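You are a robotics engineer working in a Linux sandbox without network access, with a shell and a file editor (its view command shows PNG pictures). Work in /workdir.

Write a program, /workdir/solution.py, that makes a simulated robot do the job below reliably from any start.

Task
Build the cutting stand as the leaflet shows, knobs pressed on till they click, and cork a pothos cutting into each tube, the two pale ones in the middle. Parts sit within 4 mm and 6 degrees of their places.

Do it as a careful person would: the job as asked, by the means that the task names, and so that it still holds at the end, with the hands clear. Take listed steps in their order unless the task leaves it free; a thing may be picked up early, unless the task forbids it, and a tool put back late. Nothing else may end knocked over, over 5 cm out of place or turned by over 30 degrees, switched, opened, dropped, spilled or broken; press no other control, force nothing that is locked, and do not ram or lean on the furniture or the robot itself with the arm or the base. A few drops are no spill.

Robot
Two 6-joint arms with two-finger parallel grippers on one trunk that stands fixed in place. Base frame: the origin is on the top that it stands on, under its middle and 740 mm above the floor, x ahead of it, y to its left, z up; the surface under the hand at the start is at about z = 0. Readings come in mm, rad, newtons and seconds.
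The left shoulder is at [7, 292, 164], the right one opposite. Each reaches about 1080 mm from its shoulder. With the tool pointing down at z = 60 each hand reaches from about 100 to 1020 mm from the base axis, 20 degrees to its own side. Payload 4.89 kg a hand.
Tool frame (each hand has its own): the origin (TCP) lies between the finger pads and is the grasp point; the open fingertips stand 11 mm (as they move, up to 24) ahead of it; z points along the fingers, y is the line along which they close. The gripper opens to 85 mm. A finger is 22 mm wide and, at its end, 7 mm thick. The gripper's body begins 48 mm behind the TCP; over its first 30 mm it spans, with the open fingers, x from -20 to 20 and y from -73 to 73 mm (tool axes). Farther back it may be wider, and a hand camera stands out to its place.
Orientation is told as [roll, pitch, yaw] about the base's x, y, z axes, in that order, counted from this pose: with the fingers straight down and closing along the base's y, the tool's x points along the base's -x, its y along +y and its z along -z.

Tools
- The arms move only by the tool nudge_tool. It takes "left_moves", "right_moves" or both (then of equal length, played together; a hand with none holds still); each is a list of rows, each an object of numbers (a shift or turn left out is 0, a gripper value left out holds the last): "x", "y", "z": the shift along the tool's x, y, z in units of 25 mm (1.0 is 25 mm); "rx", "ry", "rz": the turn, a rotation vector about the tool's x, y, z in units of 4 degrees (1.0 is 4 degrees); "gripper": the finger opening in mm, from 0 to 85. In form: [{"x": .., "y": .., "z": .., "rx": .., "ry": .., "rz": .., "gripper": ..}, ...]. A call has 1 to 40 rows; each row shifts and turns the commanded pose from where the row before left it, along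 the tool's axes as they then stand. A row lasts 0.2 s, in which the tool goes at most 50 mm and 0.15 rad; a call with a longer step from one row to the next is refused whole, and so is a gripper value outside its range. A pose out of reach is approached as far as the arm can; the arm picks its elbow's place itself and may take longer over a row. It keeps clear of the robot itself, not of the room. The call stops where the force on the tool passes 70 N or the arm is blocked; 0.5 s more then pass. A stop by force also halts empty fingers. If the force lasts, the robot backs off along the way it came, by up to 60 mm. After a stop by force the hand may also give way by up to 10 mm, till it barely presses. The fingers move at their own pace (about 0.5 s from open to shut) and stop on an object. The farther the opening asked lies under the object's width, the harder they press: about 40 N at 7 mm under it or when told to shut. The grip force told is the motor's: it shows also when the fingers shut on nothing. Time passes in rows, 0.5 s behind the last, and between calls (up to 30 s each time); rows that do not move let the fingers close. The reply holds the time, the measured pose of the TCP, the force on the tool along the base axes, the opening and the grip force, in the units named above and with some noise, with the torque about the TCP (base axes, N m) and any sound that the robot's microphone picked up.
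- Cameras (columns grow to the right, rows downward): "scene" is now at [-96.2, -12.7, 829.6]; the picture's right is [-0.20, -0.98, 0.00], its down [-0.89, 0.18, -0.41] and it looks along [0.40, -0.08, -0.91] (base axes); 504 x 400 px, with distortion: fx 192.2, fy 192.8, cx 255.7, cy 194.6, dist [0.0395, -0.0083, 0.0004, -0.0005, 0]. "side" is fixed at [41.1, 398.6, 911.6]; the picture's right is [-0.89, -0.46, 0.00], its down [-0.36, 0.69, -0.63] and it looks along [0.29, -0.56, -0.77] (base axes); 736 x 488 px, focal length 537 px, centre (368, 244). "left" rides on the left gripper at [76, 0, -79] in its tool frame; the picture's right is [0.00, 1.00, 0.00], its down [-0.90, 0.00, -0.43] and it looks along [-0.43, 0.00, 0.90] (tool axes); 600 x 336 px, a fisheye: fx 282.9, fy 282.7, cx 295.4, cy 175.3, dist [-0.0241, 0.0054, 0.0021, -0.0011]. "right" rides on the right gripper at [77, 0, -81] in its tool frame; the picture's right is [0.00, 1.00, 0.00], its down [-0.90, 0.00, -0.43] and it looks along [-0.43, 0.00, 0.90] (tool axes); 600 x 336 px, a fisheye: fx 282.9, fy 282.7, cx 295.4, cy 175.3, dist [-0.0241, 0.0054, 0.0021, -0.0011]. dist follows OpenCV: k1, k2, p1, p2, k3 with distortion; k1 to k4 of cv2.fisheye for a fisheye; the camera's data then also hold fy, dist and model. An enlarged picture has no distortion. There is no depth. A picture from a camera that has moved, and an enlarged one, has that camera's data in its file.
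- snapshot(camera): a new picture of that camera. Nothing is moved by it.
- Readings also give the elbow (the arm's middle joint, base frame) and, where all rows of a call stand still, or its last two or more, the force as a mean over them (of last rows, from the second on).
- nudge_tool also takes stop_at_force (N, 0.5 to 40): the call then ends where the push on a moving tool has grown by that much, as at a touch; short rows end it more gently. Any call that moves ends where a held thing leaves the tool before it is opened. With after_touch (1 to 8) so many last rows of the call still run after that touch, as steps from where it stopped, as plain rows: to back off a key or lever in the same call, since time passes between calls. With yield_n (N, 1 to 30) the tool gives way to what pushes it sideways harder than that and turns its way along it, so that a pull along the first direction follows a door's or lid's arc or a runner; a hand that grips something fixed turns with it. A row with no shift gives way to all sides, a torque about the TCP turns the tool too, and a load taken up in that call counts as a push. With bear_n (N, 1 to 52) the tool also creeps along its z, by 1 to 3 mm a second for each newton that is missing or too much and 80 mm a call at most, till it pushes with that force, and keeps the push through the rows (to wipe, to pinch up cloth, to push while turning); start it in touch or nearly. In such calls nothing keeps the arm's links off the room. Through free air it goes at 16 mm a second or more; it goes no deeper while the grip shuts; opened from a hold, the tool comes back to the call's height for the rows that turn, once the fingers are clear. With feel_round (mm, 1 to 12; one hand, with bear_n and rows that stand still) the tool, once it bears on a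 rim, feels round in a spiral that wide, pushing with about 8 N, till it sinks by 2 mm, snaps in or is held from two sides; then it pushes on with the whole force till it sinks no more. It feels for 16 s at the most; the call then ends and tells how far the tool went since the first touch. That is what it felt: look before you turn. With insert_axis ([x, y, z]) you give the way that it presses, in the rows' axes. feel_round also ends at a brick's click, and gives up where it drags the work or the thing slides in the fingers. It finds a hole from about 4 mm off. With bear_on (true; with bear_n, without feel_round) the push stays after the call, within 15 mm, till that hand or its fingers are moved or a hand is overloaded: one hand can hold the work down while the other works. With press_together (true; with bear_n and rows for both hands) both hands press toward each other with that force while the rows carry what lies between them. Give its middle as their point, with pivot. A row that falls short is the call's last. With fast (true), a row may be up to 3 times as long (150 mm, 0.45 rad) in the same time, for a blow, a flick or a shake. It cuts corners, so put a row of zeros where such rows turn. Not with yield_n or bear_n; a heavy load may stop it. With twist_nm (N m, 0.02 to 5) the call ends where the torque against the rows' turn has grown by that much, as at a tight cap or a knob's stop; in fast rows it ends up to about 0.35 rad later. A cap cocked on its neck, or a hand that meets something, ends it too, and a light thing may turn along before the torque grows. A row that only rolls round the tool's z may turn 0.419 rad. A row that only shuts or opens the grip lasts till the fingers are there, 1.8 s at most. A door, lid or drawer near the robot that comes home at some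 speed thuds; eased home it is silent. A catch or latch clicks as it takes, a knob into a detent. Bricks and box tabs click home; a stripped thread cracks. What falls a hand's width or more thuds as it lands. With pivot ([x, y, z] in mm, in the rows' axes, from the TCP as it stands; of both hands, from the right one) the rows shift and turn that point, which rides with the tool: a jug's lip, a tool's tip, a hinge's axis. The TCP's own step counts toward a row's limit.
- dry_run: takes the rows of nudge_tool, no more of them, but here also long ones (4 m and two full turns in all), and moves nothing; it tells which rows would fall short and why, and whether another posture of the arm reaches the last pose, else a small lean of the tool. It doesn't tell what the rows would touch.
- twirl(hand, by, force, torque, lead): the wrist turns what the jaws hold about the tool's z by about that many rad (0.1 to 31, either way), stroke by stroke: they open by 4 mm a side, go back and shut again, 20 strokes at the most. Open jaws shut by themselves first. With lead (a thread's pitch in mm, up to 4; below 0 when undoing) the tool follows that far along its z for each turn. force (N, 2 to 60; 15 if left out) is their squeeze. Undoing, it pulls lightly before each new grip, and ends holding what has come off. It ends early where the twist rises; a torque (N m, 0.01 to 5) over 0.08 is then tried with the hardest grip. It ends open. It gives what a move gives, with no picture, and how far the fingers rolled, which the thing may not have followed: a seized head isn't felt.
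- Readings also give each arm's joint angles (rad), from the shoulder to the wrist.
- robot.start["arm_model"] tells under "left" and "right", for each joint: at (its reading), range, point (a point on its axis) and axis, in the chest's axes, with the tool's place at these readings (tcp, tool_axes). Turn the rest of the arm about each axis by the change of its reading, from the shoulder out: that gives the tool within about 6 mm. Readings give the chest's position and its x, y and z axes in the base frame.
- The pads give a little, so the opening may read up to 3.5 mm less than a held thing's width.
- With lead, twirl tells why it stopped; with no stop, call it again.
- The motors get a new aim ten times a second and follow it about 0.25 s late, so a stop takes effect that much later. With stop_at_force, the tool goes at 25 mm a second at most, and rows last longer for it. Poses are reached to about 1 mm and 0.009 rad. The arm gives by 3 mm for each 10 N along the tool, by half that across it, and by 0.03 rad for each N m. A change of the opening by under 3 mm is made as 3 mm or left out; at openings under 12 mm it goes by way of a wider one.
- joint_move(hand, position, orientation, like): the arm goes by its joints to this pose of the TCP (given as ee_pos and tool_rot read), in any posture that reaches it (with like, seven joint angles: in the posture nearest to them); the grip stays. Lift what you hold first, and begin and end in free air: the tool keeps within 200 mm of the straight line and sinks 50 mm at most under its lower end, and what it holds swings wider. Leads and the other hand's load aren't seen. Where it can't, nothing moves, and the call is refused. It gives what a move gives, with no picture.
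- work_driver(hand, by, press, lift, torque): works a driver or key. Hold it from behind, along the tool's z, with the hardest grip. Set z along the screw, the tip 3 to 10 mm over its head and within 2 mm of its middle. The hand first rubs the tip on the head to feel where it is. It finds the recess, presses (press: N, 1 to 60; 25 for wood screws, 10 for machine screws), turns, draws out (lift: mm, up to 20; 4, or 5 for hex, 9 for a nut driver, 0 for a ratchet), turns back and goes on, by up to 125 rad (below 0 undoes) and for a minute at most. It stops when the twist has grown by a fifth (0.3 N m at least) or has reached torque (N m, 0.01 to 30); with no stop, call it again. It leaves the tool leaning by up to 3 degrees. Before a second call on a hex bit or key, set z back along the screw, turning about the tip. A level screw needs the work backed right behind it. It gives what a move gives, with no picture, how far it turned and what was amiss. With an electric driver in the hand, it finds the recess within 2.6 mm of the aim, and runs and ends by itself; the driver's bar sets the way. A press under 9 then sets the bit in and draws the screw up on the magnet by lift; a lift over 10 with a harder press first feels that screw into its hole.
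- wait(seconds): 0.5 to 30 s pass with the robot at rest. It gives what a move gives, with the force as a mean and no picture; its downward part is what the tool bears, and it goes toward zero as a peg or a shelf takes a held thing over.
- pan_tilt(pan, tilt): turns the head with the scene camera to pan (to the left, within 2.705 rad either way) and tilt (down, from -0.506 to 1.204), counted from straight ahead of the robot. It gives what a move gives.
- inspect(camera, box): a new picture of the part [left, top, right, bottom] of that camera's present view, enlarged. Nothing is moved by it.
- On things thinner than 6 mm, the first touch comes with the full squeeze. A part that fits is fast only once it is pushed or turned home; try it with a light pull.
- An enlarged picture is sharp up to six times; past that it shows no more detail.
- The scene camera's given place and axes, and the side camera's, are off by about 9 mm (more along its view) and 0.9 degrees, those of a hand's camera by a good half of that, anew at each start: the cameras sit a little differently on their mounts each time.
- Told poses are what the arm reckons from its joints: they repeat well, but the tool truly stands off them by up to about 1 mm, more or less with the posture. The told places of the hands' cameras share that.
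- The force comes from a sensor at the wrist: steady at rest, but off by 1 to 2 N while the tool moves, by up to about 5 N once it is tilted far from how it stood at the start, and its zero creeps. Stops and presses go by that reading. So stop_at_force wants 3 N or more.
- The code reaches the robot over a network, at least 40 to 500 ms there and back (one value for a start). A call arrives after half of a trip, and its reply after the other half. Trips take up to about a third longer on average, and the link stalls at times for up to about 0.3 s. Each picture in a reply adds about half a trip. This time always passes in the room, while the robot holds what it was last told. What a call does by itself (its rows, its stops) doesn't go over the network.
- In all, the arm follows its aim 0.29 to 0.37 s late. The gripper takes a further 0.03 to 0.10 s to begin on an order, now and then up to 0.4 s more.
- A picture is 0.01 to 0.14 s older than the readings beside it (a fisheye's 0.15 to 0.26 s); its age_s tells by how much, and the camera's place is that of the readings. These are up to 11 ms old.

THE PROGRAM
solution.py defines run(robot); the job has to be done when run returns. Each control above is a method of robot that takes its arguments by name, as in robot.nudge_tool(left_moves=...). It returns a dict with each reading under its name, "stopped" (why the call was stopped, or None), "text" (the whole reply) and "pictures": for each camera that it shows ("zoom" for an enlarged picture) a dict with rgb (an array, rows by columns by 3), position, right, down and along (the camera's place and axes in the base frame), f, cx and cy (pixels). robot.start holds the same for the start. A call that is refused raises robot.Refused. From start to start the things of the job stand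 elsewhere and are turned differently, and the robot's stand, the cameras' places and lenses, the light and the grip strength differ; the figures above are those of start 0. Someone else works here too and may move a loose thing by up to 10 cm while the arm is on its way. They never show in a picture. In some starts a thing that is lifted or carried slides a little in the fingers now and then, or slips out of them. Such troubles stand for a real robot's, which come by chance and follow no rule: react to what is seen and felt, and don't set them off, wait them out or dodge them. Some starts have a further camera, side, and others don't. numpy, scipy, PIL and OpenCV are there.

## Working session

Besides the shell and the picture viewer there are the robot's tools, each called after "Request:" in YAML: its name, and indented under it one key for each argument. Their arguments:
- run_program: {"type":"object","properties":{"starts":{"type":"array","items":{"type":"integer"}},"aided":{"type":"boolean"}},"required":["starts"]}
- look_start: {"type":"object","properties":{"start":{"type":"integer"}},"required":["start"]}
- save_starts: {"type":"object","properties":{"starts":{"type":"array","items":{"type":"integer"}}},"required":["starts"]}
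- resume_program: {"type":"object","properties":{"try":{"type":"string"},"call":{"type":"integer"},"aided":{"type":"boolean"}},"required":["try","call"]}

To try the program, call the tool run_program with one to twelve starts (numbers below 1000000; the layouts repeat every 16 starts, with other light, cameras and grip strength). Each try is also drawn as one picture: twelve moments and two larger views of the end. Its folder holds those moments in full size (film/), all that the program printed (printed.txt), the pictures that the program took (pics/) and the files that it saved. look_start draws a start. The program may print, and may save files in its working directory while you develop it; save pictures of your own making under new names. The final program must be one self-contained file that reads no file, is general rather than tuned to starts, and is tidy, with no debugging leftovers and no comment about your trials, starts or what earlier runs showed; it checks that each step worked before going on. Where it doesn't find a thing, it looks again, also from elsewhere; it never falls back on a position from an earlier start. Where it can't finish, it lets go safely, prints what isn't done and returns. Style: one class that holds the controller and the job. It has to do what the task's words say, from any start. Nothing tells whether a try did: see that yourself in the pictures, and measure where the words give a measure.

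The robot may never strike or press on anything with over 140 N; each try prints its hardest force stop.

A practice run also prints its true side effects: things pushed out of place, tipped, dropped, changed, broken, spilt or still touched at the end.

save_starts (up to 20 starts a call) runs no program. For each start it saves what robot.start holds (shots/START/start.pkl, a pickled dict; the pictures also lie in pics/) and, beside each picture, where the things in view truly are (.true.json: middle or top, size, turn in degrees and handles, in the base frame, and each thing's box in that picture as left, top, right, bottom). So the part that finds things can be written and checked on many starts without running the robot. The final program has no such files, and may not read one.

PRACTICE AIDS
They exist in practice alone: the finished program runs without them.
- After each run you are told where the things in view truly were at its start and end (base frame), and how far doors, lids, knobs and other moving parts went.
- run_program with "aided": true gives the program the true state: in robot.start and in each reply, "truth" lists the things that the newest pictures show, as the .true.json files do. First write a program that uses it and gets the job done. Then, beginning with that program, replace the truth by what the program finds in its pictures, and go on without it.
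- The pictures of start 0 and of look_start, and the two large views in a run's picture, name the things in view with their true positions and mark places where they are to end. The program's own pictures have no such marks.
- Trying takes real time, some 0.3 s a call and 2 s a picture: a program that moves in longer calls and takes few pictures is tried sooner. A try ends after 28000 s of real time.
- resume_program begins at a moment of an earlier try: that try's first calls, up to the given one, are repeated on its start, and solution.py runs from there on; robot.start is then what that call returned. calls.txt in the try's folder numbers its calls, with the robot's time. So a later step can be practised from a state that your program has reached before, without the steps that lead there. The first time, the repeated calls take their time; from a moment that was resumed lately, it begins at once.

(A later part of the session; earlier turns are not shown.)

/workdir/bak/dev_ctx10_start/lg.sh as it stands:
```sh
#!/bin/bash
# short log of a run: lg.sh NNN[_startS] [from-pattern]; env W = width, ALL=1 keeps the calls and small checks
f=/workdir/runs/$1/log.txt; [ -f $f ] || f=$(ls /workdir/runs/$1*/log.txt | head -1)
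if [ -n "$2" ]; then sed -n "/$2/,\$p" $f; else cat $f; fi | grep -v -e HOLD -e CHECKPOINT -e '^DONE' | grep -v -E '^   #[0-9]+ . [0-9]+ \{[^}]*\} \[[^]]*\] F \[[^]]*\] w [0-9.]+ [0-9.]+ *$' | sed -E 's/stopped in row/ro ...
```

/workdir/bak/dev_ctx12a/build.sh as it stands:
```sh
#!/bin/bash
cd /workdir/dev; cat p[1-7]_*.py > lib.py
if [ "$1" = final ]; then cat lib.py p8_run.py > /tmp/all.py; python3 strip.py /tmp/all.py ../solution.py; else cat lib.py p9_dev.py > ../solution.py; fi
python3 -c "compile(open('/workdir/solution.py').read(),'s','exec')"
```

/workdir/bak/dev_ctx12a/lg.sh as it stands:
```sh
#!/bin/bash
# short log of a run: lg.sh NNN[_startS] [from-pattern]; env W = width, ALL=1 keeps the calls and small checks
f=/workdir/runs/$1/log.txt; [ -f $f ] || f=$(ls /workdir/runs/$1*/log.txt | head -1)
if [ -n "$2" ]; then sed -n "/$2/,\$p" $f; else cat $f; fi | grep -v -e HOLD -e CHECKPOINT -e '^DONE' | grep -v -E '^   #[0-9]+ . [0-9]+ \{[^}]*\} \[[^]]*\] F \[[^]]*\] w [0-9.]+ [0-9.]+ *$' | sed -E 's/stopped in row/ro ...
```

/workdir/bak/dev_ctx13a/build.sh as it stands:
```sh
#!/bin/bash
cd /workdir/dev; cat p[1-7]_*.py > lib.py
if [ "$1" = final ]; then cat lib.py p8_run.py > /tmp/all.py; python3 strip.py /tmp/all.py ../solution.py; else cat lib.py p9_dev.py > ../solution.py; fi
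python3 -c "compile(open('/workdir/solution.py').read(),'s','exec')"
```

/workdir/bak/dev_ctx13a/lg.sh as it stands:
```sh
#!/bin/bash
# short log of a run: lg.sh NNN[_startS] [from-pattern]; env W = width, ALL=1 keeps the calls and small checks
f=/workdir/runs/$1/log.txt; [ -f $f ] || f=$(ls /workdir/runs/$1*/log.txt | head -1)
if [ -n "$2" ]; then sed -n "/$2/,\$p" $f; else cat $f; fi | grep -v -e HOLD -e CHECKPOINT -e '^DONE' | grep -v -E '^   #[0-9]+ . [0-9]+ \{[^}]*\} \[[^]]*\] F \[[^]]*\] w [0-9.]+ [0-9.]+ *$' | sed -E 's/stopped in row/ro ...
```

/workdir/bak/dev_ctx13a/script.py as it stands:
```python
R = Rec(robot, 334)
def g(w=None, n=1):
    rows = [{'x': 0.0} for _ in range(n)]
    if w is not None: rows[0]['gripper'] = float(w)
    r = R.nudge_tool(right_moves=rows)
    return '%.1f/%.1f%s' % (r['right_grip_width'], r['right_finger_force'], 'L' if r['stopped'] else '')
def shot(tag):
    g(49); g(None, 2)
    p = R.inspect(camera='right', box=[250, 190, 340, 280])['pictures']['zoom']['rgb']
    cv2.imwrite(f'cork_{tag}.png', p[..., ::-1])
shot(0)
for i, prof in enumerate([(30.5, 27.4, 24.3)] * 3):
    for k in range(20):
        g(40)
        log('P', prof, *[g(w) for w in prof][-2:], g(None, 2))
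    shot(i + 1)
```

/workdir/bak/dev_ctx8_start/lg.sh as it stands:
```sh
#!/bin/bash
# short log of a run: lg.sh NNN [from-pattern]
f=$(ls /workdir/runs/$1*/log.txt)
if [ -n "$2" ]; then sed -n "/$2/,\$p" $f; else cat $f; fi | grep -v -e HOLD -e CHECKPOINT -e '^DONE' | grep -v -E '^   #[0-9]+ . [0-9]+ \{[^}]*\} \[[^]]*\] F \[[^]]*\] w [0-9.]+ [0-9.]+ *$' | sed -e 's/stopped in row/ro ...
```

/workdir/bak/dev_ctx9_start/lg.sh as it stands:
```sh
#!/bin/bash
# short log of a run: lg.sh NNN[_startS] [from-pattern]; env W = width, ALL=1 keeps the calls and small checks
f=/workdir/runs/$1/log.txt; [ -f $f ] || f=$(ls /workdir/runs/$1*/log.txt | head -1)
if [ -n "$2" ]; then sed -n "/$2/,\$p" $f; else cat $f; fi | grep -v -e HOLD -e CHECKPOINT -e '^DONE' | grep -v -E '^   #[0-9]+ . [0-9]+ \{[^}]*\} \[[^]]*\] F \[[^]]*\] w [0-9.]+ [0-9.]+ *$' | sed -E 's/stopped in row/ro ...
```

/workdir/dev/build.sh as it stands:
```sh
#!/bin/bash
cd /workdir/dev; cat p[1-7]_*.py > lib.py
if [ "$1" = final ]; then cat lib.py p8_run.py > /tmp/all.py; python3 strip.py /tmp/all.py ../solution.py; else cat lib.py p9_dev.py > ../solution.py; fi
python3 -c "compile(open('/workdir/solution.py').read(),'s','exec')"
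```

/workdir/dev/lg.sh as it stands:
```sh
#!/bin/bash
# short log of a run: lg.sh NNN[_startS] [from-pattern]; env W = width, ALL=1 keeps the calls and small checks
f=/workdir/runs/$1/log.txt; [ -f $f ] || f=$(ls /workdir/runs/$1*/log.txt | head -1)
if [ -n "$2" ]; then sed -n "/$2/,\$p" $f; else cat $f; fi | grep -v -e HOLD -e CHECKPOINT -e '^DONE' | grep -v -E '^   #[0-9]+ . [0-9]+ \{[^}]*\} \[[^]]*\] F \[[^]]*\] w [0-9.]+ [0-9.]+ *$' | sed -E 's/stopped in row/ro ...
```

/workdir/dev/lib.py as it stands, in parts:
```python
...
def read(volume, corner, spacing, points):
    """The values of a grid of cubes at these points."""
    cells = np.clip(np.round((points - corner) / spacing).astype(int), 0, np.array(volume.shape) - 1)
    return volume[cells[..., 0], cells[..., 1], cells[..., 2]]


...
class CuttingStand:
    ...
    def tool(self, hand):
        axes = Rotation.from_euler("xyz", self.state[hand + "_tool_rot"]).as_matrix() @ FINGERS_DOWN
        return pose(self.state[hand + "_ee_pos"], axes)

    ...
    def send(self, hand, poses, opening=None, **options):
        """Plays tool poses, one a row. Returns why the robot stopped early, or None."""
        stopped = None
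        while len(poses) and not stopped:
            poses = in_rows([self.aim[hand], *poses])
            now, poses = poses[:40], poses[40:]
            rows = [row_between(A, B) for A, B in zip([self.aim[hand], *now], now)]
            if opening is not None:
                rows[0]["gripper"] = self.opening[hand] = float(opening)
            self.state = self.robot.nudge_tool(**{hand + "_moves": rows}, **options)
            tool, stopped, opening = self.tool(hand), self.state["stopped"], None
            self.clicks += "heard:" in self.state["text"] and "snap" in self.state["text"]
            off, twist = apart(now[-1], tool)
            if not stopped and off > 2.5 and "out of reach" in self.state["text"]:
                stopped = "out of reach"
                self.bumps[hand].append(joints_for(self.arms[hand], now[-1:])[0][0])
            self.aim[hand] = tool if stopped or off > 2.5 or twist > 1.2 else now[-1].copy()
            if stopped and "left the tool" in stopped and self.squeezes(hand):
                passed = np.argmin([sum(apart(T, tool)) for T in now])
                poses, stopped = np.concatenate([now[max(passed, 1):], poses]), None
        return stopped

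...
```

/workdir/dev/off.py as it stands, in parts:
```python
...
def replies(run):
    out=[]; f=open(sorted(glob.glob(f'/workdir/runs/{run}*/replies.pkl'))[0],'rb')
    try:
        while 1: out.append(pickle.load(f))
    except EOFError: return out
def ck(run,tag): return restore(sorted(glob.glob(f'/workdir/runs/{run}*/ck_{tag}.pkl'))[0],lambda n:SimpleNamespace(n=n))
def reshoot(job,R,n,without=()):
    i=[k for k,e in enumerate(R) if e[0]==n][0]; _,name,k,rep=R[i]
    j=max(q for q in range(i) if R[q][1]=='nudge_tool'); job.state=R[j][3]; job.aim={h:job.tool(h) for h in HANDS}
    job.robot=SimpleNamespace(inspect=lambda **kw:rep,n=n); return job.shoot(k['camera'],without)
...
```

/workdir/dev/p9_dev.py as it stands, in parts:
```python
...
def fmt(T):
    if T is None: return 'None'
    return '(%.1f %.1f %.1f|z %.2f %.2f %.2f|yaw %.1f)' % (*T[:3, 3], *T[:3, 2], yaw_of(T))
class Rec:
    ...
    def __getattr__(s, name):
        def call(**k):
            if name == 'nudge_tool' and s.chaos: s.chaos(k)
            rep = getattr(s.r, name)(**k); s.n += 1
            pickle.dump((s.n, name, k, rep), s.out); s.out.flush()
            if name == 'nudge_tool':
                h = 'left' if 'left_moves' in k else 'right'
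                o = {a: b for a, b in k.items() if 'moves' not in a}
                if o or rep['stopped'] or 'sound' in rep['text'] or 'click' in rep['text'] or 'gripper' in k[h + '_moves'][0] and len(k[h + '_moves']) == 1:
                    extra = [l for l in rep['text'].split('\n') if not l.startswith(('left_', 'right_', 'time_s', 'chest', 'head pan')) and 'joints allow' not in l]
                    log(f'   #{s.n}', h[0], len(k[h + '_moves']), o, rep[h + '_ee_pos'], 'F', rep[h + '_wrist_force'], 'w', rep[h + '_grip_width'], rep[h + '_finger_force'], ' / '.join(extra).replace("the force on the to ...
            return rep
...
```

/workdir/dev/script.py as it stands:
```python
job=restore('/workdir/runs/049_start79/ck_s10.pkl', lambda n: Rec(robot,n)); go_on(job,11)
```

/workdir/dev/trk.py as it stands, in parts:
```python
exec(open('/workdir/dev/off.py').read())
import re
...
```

```bash
cd /workdir; cat > /tmp/a.py <<'E'
exec(open('/workdir/dev/off.py').read())
R=replies('056_start79')
c=0
for i,(n,name,k,r) in enumerate(R):
    if name=='nudge_tool' and 'out of reach' in r['text'] and n>450:
        c+=1
        if c in (1,2,3,4,5,12,20,26):
          for n,name,k,r in R[i-(c==1):i+1]:
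            if name!='nudge_tool': continue
            h='left' if 'left_moves' in k else 'right'
            print(n,h,len(k[h+'_moves']),r[h+'_ee_pos'],r[h+'_joint angles'],[l for l in r['text'].split('\n') if not l.startswith(('left_','right_','time','chest','head','stops')) and 'joints allow' not in l])
print(c)
for n,name,k,r in R:
    if n in (1282,1283,1448,1449,1451) and name=='nudge_tool':
        h='left' if 'left_moves' in k else 'right'; print(n,h,r[h+'_ee_pos'],r[h+'_tool_rot'])
job=ck('049_start79','s10'); print(fmt(job.blocks['leaflet'][0][0]),[ (np.round(b[0][:3,3]),b[1]) for b in job.blocks['walls']])
E
python /tmp/a.py | cut -c1-400
```

```text
1137 right 25 [577.2, 194.5, 360.1] [0.796, 0.621, 0.0, 0.845, 1.766, 1.883, -2.36] ['right hand out of reach, approached as far as the arm can: row 2 (row 2: the arm would meet the other arm; short by 8.0 mm and 0.0 rad)']
1139 right 24 [557.9, 198.3, 374.3] [0.817, 0.606, 0.0, 0.829, 1.724, 1.881, -2.318] ['right hand out of reach, approached as far as the arm can: row 3 (row 3: the arm would meet the other arm; short by 31.0 mm and 0.035 rad)']
1141 right 27 [571.8, 200.6, 365.9] [0.806, 0.618, 0.0, 0.84, 1.772, 1.881, -2.424] ['right hand out of reach, approached as far as the arm can: row 3 (row 3: the arm would meet the other arm; short by 43.0 mm and 0.052 rad)']
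1143 right 26 [580.9, 196.9, 356.5] [0.794, 0.639, 0.0, 0.822, 1.752, 1.88, -2.381] ['right hand out of reach, approached as far as the arm can: row 2 (row 2: the arm would meet the other arm; short by 22.0 mm and 0.035 rad)']
1145 right 27 [579.3, 197.1, 358.0] [0.796, 0.632, 0.0, 0.829, 1.761, 1.878, -2.372] ['right hand out of reach, approached as far as the arm can: row 1 (row 1: the arm would meet the other arm; short by 4.0 mm and 0.0 rad)']
1159 right 27 [580.6, 198.0, 356.7] [0.794, 0.635, 0.0, 0.831, 1.766, 1.873, -2.368] ['right hand out of reach, approached as far as the arm can: row 1 (row 1: the arm would meet the other arm; short by 6.0 mm and 0.017 rad)']
13
1282 left [295.6, 396.6, 578.6] [0.001, 0.0, 0.501]
1283 right [640.8, -370.5, 206.8] [0.283, 0.16, -0.7]
1448 right [490.3, -62.4, 216.8] [-0.052, 0.461, 0.028]
1449 right [461.5, -65.0, 217.4] [-0.063, 0.457, -0.061]
1451 right [473.7, -86.3, 248.5] [-0.003, 0.632, -0.138]
(606.5 -59.6 132.5|z 0.50 0.00 0.87|yaw 0.3) [(array([1233.,    0.,    0.]), array([ 500., 3000., 3000.])), (array([    0., -1182.,     0.]), array([3000.,  500., 3000.]))]
```

```bash
cd /workdir; echo "CuttingStand(Rec(robot,0)).work()" > dev/script.py; dev/build.sh; df -h /workdir | tail -1
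```

```text
/dev/vda        252G   23G   59G  28% /
```

Request:
run_program:
  starts: [79,70,77,78,67,69]
  aided: true

```text
start 79: the program ran to its end; ended at 1558 s after 586 calls; force stops 0; side effects: none; picture: runs/057_start79/film.png
truly, at the start (base frame, mm): stand plinth middle [352.0, -82.0, 14.0], turned -89.0 degrees; wooden upright middle [475.0, 66.0, 9.0], turned 94.0 degrees; wooden upright middle [443.0, -175.0, 9.0], turned -90.0 degrees; tube rail middle [229.0, -70.0, 8.0], turned -89.0 degrees; glass tube middle [271.0, 194.0, 79.0], turned 92.0 degrees; glass tube middle [326.0, 196.0, 79.0], turned 92.0 degrees; glass tube middle [382.0, 198.0, 79.0], turned 92.0 degrees; glass tube middle [438.0, 200.0, 79.0], turned 92.0 degrees; dark pothos cutting middle [267.0, -374.0, 14.0], turned -80.0 degrees; pale pothos cutting middle [81.0, -196.0, 19.0], turned -53.0 degrees; pale pothos cutting middle [486.0, -278.0, 19.0], turned 163.0 degrees; dark pothos cutting middle [183.0, -191.0, 14.0], turned 33.0 degrees; brass knob middle [202.0, 209.0, 12.0], turned -133.0 degrees; brass knob middle [86.0, -4.0, 12.0], turned 174.0 degrees; cutting stand leaflet middle [628.0, -60.0, 133.0], turned -90.0 degrees; tube holder middle [354.0, 197.0, 21.0], turned -88.0 degrees
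truly, at the end (base frame, mm): stand plinth middle [352.0, -82.0, 14.0], turned -89.0 degrees; wooden upright middle [351.0, 73.0, 76.0], turned 90.0 degrees; wooden upright middle [354.0, -237.0, 76.0], turned -90.0 degrees; tube rail middle [353.0, -82.0, 121.0], turned -90.0 degrees; glass tube middle [354.0, -180.0, 83.0], turned 61.0 degrees; glass tube middle [352.0, -115.0, 83.0], turned 61.0 degrees; glass tube middle [351.0, -49.0, 83.0], turned 75.0 degrees; glass tube middle [352.0, 16.0, 83.0], turned 91.0 degrees; dark pothos cutting middle [354.0, -181.0, 159.0], turned 54.0 degrees; pale pothos cutting middle [345.0, -50.0, 154.0], turned -175.0 degrees; pale pothos cutting middle [353.0, -120.0, 154.0], turned -78.0 degrees; dark pothos cutting middle [352.0, 17.0, 159.0], turned -19.0 degrees; brass knob middle [354.0, -237.0, 140.0], turned -162.0 degrees; brass knob middle [351.0, 73.0, 140.0], turned 145.0 degrees

start 70: the program ran to its end; ended at 1177 s after 490 calls; force stops 0; side effects: none; picture: runs/057_start70/film.png
truly, at the start (base frame, mm): stand plinth middle [368.0, -77.0, 14.0], turned -90.0 degrees; wooden upright middle [490.0, 39.0, 9.0], turned 91.0 degrees; wooden upright middle [473.0, -107.0, 9.0], turned -88.0 degrees; tube rail middle [221.0, -21.0, 8.0], turned -83.0 degrees; glass tube middle [312.0, 195.0, 79.0], turned 89.0 degrees; glass tube middle [368.0, 194.0, 79.0], turned 89.0 degrees; glass tube middle [424.0, 193.0, 79.0], turned 89.0 degrees; glass tube middle [480.0, 191.0, 79.0], turned 89.0 degrees; dark pothos cutting middle [153.0, -11.0, 19.0], turned -115.0 degrees; pale pothos cutting middle [358.0, -154.0, 36.0], turned -78.0 degrees; pale pothos cutting middle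 [483.0, -331.0, 101.0], turned -158.0 degrees; dark pothos cutting middle [192.0, -271.0, 14.0], turned 125.0 degrees; brass knob middle [224.0, 226.0, 12.0], turned -137.0 degrees; brass knob middle [107.0, -109.0, 12.0], turned -120.0 degrees; board stack leaflet middle [628.0, 510.0, 133.0], turned -90.0 degrees; cutting stand leaflet middle [628.0, -60.0, 133.0], turned -90.0 degrees
truly, at the end (base frame, mm): stand plinth middle [368.0, -77.0, 14.0], turned -90.0 degrees; wooden upright middle [367.0, -232.0, 76.0], turned -90.0 degrees; wooden upright middle [369.0, 78.0, 76.0], turned 89.0 degrees; tube rail middle [368.0, -77.0, 121.0], turned -90.0 degrees; glass tube middle [369.0, 22.0, 83.0], turned 75.0 degrees; glass tube middle [368.0, -44.0, 83.0], turned 60.0 degrees; glass tube middle [367.0, -110.0, 83.0], turned 59.0 degrees; glass tube middle [368.0, -177.0, 83.0], turned 60.0 degrees; dark pothos cutting middle [368.0, -177.0, 159.0], turned -173.0 degrees; pale pothos cutting middle [368.0, -39.0, 154.0], turned 91.0 degrees; pale pothos cutting middle [370.0, -105.0, 154.0], turned 66.0 degrees; dark pothos cutting middle [369.0, 22.0, 159.0], turned 155.0 degrees; brass knob middle [369.0, 78.0, 140.0], turned -151.0 degrees; brass knob middle [367.0, -232.0, 140.0], turned -166.0 degrees

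start 77: the program ran to its end; ended at 1319 s after 511 calls; force stops 0; side effects: none; picture: runs/057_start77/film.png
truly, at the start (base frame, mm): stand plinth middle [372.0, -70.0, 14.0], turned -92.0 degrees; wooden upright middle [475.0, 84.0, 9.0], turned 100.0 degrees; wooden upright middle [477.0, -167.0, 9.0], turned -84.0 degrees; tube rail middle [155.0, -49.0, 8.0], turned -93.0 degrees; glass tube middle [291.0, 235.0, 79.0], turned 81.0 degrees; glass tube middle [346.0, 226.0, 79.0], turned 81.0 degrees; glass tube middle [402.0, 218.0, 79.0], turned 81.0 degrees; glass tube middle [457.0, 210.0, 79.0], turned 81.0 degrees; dark pothos cutting middle [278.0, -260.0, 14.0], turned 1.0 degrees; pale pothos cutting middle [299.0, -220.0, 12.0], turned -157.0 degrees; pale pothos cutting middle [533.0, -478.0, 12.0], turned 140.0 degrees; dark pothos cutting middle [297.0, -124.0, 28.0], turned -140.0 degrees; brass knob middle [110.0, 194.0, 12.0], turned -125.0 degrees; brass knob middle [193.0, 187.0, 12.0], turned -117.0 degrees; cutting holder middle [459.0, -346.0, 51.0], turned -97.0 degrees; cutting stand leaflet middle [627.0, -45.0, 133.0], turned -89.0 degrees
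truly, at the end (base frame, mm): stand plinth middle [372.0, -70.0, 14.0], turned -92.0 degrees; wooden upright middle [367.0, -225.0, 76.0], turned -92.0 degrees; wooden upright middle [378.0, 85.0, 76.0], turned 88.0 degrees; tube rail middle [372.0, -70.0, 121.0], turned -92.0 degrees; glass tube middle [375.0, 30.0, 83.0], turned 58.0 degrees; glass tube middle [373.0, -38.0, 83.0], turned 57.0 degrees; glass tube middle [370.0, -104.0, 83.0], turned 59.0 degrees; glass tube middle [368.0, -170.0, 83.0], turned 58.0 degrees; dark pothos cutting middle [368.0, -170.0, 159.0], turned -13.0 degrees; pale pothos cutting middle [376.0, -106.0, 154.0], turned -21.0 degrees; pale pothos cutting middle [375.0, -42.0, 154.0], turned -65.0 degrees; dark pothos cutting middle [375.0, 29.0, 159.0], turned 167.0 degrees; brass knob middle [378.0, 85.0, 140.0], turned 51.0 degrees; brass knob middle [367.0, -225.0, 140.0], turned -134.0 degrees

start 78: the program ran to its end; ended at 1207 s after 493 calls; force stops 0; side effects: none; picture: runs/057_start78/film.png
truly, at the start (base frame, mm): stand plinth middle [304.0, 103.0, 14.0], turned 89.0 degrees; wooden upright middle [417.0, 169.0, 9.0], turned 89.0 degrees; wooden upright middle [409.0, -47.0, 9.0], turned -139.0 degrees; tube rail middle [136.0, 94.0, 8.0], turned -81.0 degrees; glass tube middle [252.0, 343.0, 79.0], turned 105.0 degrees; glass tube middle [306.0, 357.0, 79.0], turned 105.0 degrees; glass tube middle [360.0, 372.0, 79.0], turned 105.0 degrees; glass tube middle [414.0, 386.0, 79.0], turned 105.0 degrees; dark pothos cutting middle [189.0, -20.0, 32.0], turned 122.0 degrees; pale pothos cutting middle [174.0, -268.0, 11.0], turned 78.0 degrees; pale pothos cutting middle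 [420.0, -157.0, 9.0], turned 83.0 degrees; dark pothos cutting middle [271.0, -310.0, 14.0], turned -85.0 degrees; brass knob middle [146.0, 309.0, 12.0], turned -103.0 degrees; brass knob middle [-60.0, 310.0, 12.0], turned -149.0 degrees; cutting stand leaflet middle [569.0, 53.0, 133.0], turned -85.0 degrees; board stack leaflet middle [578.0, 660.0, 133.0], turned -90.0 degrees
truly, at the end (base frame, mm): stand plinth middle [304.0, 103.0, 14.0], turned 89.0 degrees; wooden upright middle [303.0, -52.0, 76.0], turned -91.0 degrees; wooden upright middle [305.0, 258.0, 76.0], turned 89.0 degrees; tube rail middle [303.0, 104.0, 121.0], turned -90.0 degrees; glass tube middle [303.0, 5.0, 83.0], turned 45.0 degrees; glass tube middle [303.0, 70.0, 83.0], turned 45.0 degrees; glass tube middle [304.0, 137.0, 83.0], turned 59.0 degrees; glass tube middle [306.0, 202.0, 83.0], turned 76.0 degrees; dark pothos cutting middle [305.0, 203.0, 159.0], turned -71.0 degrees; pale pothos cutting middle [297.0, 69.0, 154.0], turned -163.0 degrees; pale pothos cutting middle [308.0, 141.0, 154.0], turned 42.0 degrees; dark pothos cutting middle [303.0, 5.0, 159.0], turned 176.0 degrees; brass knob middle [305.0, 258.0, 140.0], turned -103.0 degrees; brass knob middle [303.0, -52.0, 140.0], turned -103.0 degrees

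start 67: the program ran to its end; ended at 1152 s after 422 calls; force stops 0; side effects: none; picture: runs/057_start67/film.png
truly, at the start (base frame, mm): stand plinth middle [351.0, 20.0, 14.0], turned -80.0 degrees; wooden upright middle [495.0, 94.0, 9.0], turned 93.0 degrees; wooden upright middle [479.0, -93.0, 9.0], turned -93.0 degrees; tube rail middle [231.0, 27.0, 8.0], turned -89.0 degrees; glass tube middle [302.0, 292.0, 79.0], turned 107.0 degrees; glass tube middle [356.0, 309.0, 79.0], turned 107.0 degrees; glass tube middle [409.0, 325.0, 79.0], turned 107.0 degrees; glass tube middle [463.0, 342.0, 79.0], turned 107.0 degrees; dark pothos cutting middle [113.0, -241.0, 14.0], turned -83.0 degrees; pale pothos cutting middle [313.0, -220.0, 101.0], turned -175.0 degrees; pale pothos cutting middle [418.0, -340.0, 12.0], turned 124.0 degrees; dark pothos cutting middle [118.0, -124.0, 14.0], turned 104.0 degrees; brass knob middle [179.0, 344.0, 12.0], turned -160.0 degrees; brass knob middle [131.0, 160.0, 12.0], turned 31.0 degrees; cutting holder middle [354.0, -220.0, 51.0], turned -90.0 degrees; cutting stand leaflet middle [634.0, 60.0, 133.0], turned -90.0 degrees
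truly, at the end (base frame, mm): stand plinth middle [351.0, 20.0, 14.0], turned -80.0 degrees; wooden upright middle [323.0, 172.0, 76.0], turned 100.0 degrees; wooden upright middle [379.0, -133.0, 76.0], turned -80.0 degrees; tube rail middle [351.0, 19.0, 121.0], turned -80.0 degrees; glass tube middle [369.0, -78.0, 83.0], turned 55.0 degrees; glass tube middle [356.0, -12.0, 83.0], turned 55.0 degrees; glass tube middle [345.0, 52.0, 83.0], turned 70.0 degrees; glass tube middle [333.0, 116.0, 83.0], turned 71.0 degrees; dark pothos cutting middle [368.0, -78.0, 159.0], turned -126.0 degrees; pale pothos cutting middle [352.0, -11.0, 154.0], turned 164.0 degrees; pale pothos cutting middle [348.0, 48.0, 154.0], turned -52.0 degrees; dark pothos cutting middle [332.0, 116.0, 159.0], turned 156.0 degrees; brass knob middle [323.0, 172.0, 140.0], turned -178.0 degrees; brass knob middle [379.0, -133.0, 140.0], turned 26.0 degrees

start 69: the program ran to its end; ended at 2761 s after 1012 calls; force stops 7, the hardest at 106 N; side effects: cs tube block tipped; picture: runs/057_start69/film.png
truly, at the start (base frame, mm): stand plinth middle [359.0, 38.0, 14.0], turned -92.0 degrees; wooden upright middle [457.0, 126.0, 9.0], turned 78.0 degrees; wooden upright middle [468.0, -29.0, 9.0], turned -83.0 degrees; tube rail middle [252.0, 51.0, 8.0], turned -86.0 degrees; glass tube middle [339.0, 330.0, 79.0], turned 95.0 degrees; glass tube middle [395.0, 333.0, 79.0], turned 92.0 degrees; glass tube middle [451.0, 335.0, 79.0], turned 92.0 degrees; glass tube middle [507.0, 338.0, 79.0], turned 92.0 degrees; dark pothos cutting middle [11.0, -146.0, 14.0], turned -74.0 degrees; pale pothos cutting middle [247.0, -229.0, 101.0], turned 168.0 degrees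; pale pothos cutting middle [430.0, -387.0, 12.0], turned -166.0 degrees; dark pothos cutting middle [170.0, 20.0, 14.0], turned 29.0 degrees; brass knob middle [191.0, 260.0, 12.0], turned -50.0 degrees; brass knob middle [36.0, 123.0, 12.0], turned 33.0 degrees; cutting holder middle [287.0, -237.0, 51.0], turned -101.0 degrees; cutting stand leaflet middle [608.0, -23.0, 133.0], turned -90.0 degrees
truly, at the end (base frame, mm): stand plinth middle [359.0, 38.0, 14.0], turned -92.0 degrees; wooden upright middle [353.0, -117.0, 76.0], turned -92.0 degrees; wooden upright middle [365.0, 193.0, 76.0], turned 88.0 degrees; tube rail middle [359.0, 37.0, 121.0], turned -92.0 degrees; glass tube middle [355.0, -61.0, 83.0], turned 57.0 degrees; glass tube middle [525.0, 192.0, 14.0], turned -99.0 degrees; glass tube middle [359.0, 5.0, 83.0], turned 14.0 degrees; glass tube middle [404.0, 234.0, 12.0], turned -96.0 degrees; dark pothos cutting middle [11.0, -146.0, 14.0], turned -74.0 degrees; pale pothos cutting middle [247.0, -229.0, 101.0], turned 168.0 degrees; pale pothos cutting middle [430.0, -387.0, 12.0], turned -166.0 degrees; dark pothos cutting middle [170.0, 20.0, 14.0], turned 29.0 degrees; brass knob middle [365.0, 193.0, 140.0], turned -51.0 degrees; brass knob middle [353.0, -117.0, 140.0], turned 45.0 degrees
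Not done: the tube, 33 mm from the plinth's middle.
Not done: the tube, 99 mm from the plinth's middle.
Not done: the dark cutting, 99 mm from the plinth's middle.
Not done: the pale cutting, 33 mm from the plinth's middle.
Not done: the pale cutting, -33 mm from the plinth's middle.
Not done: the dark cutting, -99 mm from the plinth's middle.
```

```bash
cd /workdir; ALL=1 W=210 dev/lg.sh 057_start69 "STEP 5" | grep -v heights | head -70
```

```text
STEP 5
 follow rack 1 (323.0 -244.9 0.0|z 0.00 0.00 1.00) 0.67 [1. 0.2]
 reach tube 3 left w 25 47 tilt 0 (405.3 -261.7 157.0|z 0.00 0.00 -1.00) score 4.0 [ 0. 0. 60.]
 #365 l 1 {} [430.3, -149.9, 153.8] F [-0.7, -1.7, -4.1] w 47.1 0.1 stops so far: 6, the hardest at 106 N
 in place 0.91
 #368 l 10 {'stop_at_force': 10} [403.7, -261.8, 157.7] F [-0.7, -0.9, 1.4] w 47.1 0.0 stops so far: 6, the hardest at 106 N
 #369 l 1 {} [403.7, -261.9, 157.5] F [-0.4, -0.8, 1.4] w 20.5 0.1 stops so far: 6, the hardest at 106 N
 grasp failed
 #372 l 1 {} [403.7, -261.9, 157.4] F [-0.2, -0.9, 1.5] w 47.1 0.1 stops so far: 6, the hardest at 106 N
 follow rack 1 (322.9 -246.0 0.0|z 0.00 0.00 1.00) 0.68 [1. 0.1]
 reach tube 3 right w 25 47 tilt 0 (405.3 -262.6 157.0|z 0.00 0.00 -1.00) score 4.0 [ 0. 0. 60.]
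 #379 r 1 {} [438.8, -210.8, 175.8] F [-0.6, -1.1, -0.2] w 47.1 0.1 stops so far: 6, the hardest at 106 N
 in place 0.86
 #382 r 10 {'stop_at_force': 10} [404.9, -261.5, 156.4] F [0.0, -0.5, 0.8] w 47.1 0.1 stops so far: 6, the hardest at 106 N
 #383 r 1 {} [404.9, -261.5, 156.3] F [0.0, -0.6, 0.7] w 20.5 0.0 stops so far: 6, the hardest at 106 N
 grasp failed
 #386 r 1 {} [404.9, -261.5, 156.3] F [0.0, -0.8, 0.7] w 47.1 0.1 stops so far: 6, the hardest at 106 N
 FORGET tube 3 [ 405. -263. 6.]
 search tube [ 436. -309. 18.]
 discover tube [(0.11, '(261.9 -589.1 153.1|z 0.97 -0.02 0.22)'), (0.08, '(430.1 -538.2 220.8|z -0.49 0.82 0.29)'), (0.08, '(432.2 -586.3 201.7|z -0.65 0.74 0.16)'), (0.07, '(423.0 -578.0 194.2|z -0.95 0.31 0.0
 search tube [454. -2. 18.]
 discover tube [(0.65, '(494.4 324.2 27.4|z -0.20 -0.98 0.00)'), (0.64, '(499.9 346.9 17.6|z -0.21 -0.97 0.11)'), (0.63, '(445.8 196.1 7.8|z -0.10 0.82 0.57)'), (0.56, '(422.7 405.8 -48.7|z 0.10 -0.92 0.39)'), 
 examine tube 27 (488.4 300.5 35.5|z -0.20 -0.96 -0.19) 0.5 [25.8 11.2]
 END 412 [0.98, 0.0, -0.1991, 488.4486, -0.1954, -0.1919, -0.9618, 300.4647, -0.0382, 0.9814, -0.188, 35.4658]
 roundness [0.96 0.92]
 END 414 [0.98, -0.0, 0.1991, 459.5851, -0.1954, 0.1919, 0.9618, 161.0062, -0.0382, -0.9814, 0.188, 8.2034]
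 roundness [0.4 0.41]
ASIDE tube 27 0.69
 reach tube 27 right w 25 47 tilt 90 (485.3 282.2 47.1|z -0.00 0.19 -0.98) score 0.69 [ 0. 0. 60.]
 #416 r 1 {} [209.1, -233.7, 578.4] F [0.0, -0.2, 0.7] w 47.1 0.0 stops so far: 6, the hardest at 106 N
 in place 1
 #419 r 10 {'stop_at_force': 10} [486.1, 282.4, 47.1] F [0.3, -1.1, 1.5] w 47.1 0.3 stops so far: 6, the hardest at 106 N
 #420 r 1 {} [486.0, 282.4, 47.0] F [0.1, -0.9, 1.9] w 23.9 19.0 stops so far: 6, the hardest at 106 N
 #423 r 10 {'stop_at_force': 4} [316.2, 310.1, 67.7] F [-0.5, -0.2, 1.1] w 23.9 18.5 stops so far: 6, the hardest at 106 N / row 3 (right hand): FORCE
 #424 r 1 {} [316.2, 310.0, 67.6] F [0.1, -0.2, 0.1] w 47.6 0.0 stops so far: 6, the hardest at 106 N
 set down tube 27 (300.0 310.0 12.5|z 1.00 0.00 0.00)
 examine tube 27 (296.0 330.8 12.5|z 1.00 -0.06 0.00) 0.18 [21.2 3.6]
 FORGET tube 27 [300. 310. 12.]
 discover tube [(0.36, '(310.8 200.3 -63.4|z 0.21 0.58 0.79)'), (0.17, '(173.6 320.4 0.5|z 0.69 -0.66 0.31)'), (0.17, '(116.7 312.3 -57.4|z 0.75 -0.11 0.65)'), (0.14, '(224.6 189.4 -5.2|z -0.22 0.96 0.17)'), (0
 search tube [318. 305. 18.]
 discover tube [(0.78, '(182.9 337.3 12.5|z 0.36 -0.93 0.00)'), (0.75, '(370.8 330.8 32.2|z -0.55 -0.83 -0.11)'), (0.63, '(478.3 253.4 -2.6|z -0.96 -0.15 0.24)'), (0.49, '(511.0 288.6 12.5|z -0.34 -0.94 0.00)')
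 examine tube 28 (184.7 333.7 12.5|z 0.36 -0.93 0.00) 0.71 [4. 0.2]
 END 449 [0.9346, 0.0, 0.3558, 184.7469, 0.3558, 0.0, -0.9346, 333.7494, 0.0, 1.0, 0.0, 12.5]
 roundness [0.76 0.7 ]
 END 451 [0.9346, 0.0, -0.3558, 236.3382, 0.3558, -0.0, 0.9346, 198.238, 0.0, -1.0, -0.0, 12.5]
 roundness [0.84 0.86]
 reach tube 28 left w 25 47 tilt 60 (237.6 195.0 27.2|z -0.18 0.47 -0.87) score 2.72 [ 0. 0. 60.]
 #452 l 1 {} [237.3, 167.1, 76.6] F [0.5, -0.9, 4.0] w 47.1 0.0 stops so far: 6, the hardest at 106 N
 in place 1
 #455 l 10 {'stop_at_force': 10} [239.1, 196.1, 28.4] F [1.1, -2.2, 3.3] w 47.1 0.2 stops so far: 6, the hardest at 106 N
 #456 l 1 {} [239.1, 196.0, 28.4] F [1.0, -1.7, 3.8] w 25.3 19.5 stops so far: 6, the hardest at 106 N
 track rail 7 1 0.0 [0. 0. 0.]
 follow plinth 2 (358.9 36.9 0.0|z 0.00 0.00 1.00) 0.82 [1.4 0.2]
 track rail 7 1 -1.0 [0. 0. 0.]
 #468 l 1 {'stop_at_force': 8} [345.3, -49.4, 284.6] F [-4.2, 2.4, -3.1] w 24.8 18.3 stops so far: 6, the hardest at 106 N
 bias [1. 1. 0.5]
 #469 l 1 {'stop_at_force': 8} [344.2, -50.7, 280.1] F [-3.5, 2.5, -3.5] w 24.8 18.2 stops so far: 6, the hardest at 106 N
 #470 l 27 {'stop_at_force': 8} [344.2, -50.4, 279.0] F [-3.7, 2.8, -3.4] w 23.9 17.2 stops so far: 6, the hardest at 106 N / row 3 (left hand): FORCE
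 left to go 120.9 [-0.1 -0. ]
 #471 l 2 {'bear_n': 10, 'feel_round': 5, 'insert_axis': [0.8713759941227115, -0.0, 0.4906158139182393]} [347.4, -53.4, 276.0] F [-4.3, 4.4, 5.8] w 23.9 16.8 the left tool went since the first touch: [3.3, -3.3
 #472 l 26 {'stop_at_force': 8} [346.9, -54.8, 274.8] F [-4.0, 2.6, -4.1] w 23.9 13.8 stops so far: 6, the hardest at 106 N / row 3 (left hand): FORCE
 left to go 116.7 [ 2.6 -4.4]
 #473 l 2 {'bear_n': 10, 'feel_round': 5, 'insert_axis': [0.8694065651016115, 5.551115123125783e-17, 0.49409738367878225]} [347.0, -59.2, 268.9] F [-3.4, 5.1, 4.3] w 24.4 19.2 the left tool went since the first
 #474 l 24 {'stop_at_force': 8} [346.4, -59.7, 267.5] F [-3.9, 2.5, -3.8] w 23.9 18.7 stops so far: 6, the hardest at 106 N / row 3 (left hand): FORCE
 left to go 109.4 [ 2.1 -9.3]
 #475 l 2 {'bear_n': 10, 'feel_round': 5, 'insert_axis': [0.8713759941227114, -0.005887248470681838, 0.4905804900035273]} [341.6, -62.2, 262.4] F [-3.7, 3.8, 3.5] w 24.4 19.4 the left tool went since the first 
 follow plinth 2 (358.9 36.9 0.0|z 0.00 0.00 1.00) 0.86 [0.1 0. ]
 track rail 7 1 1.0 [ 0.09 -0.02 0.34]
 see hold 3 0.51 [-15.6 -4.3 51.4 2.2 -18.9 -2.1] [(0.32, 9), (0.47, 15), (0.16, 24), (0.51, 19), (0.2, 15), (0.22, 53), (0.18, 37), (0.18, 56), (0.11, 60), (0.08, 72), (0.16, 78)]
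 track rail 7 1 0.92 [ 0.22 -0.01 0.37]
```

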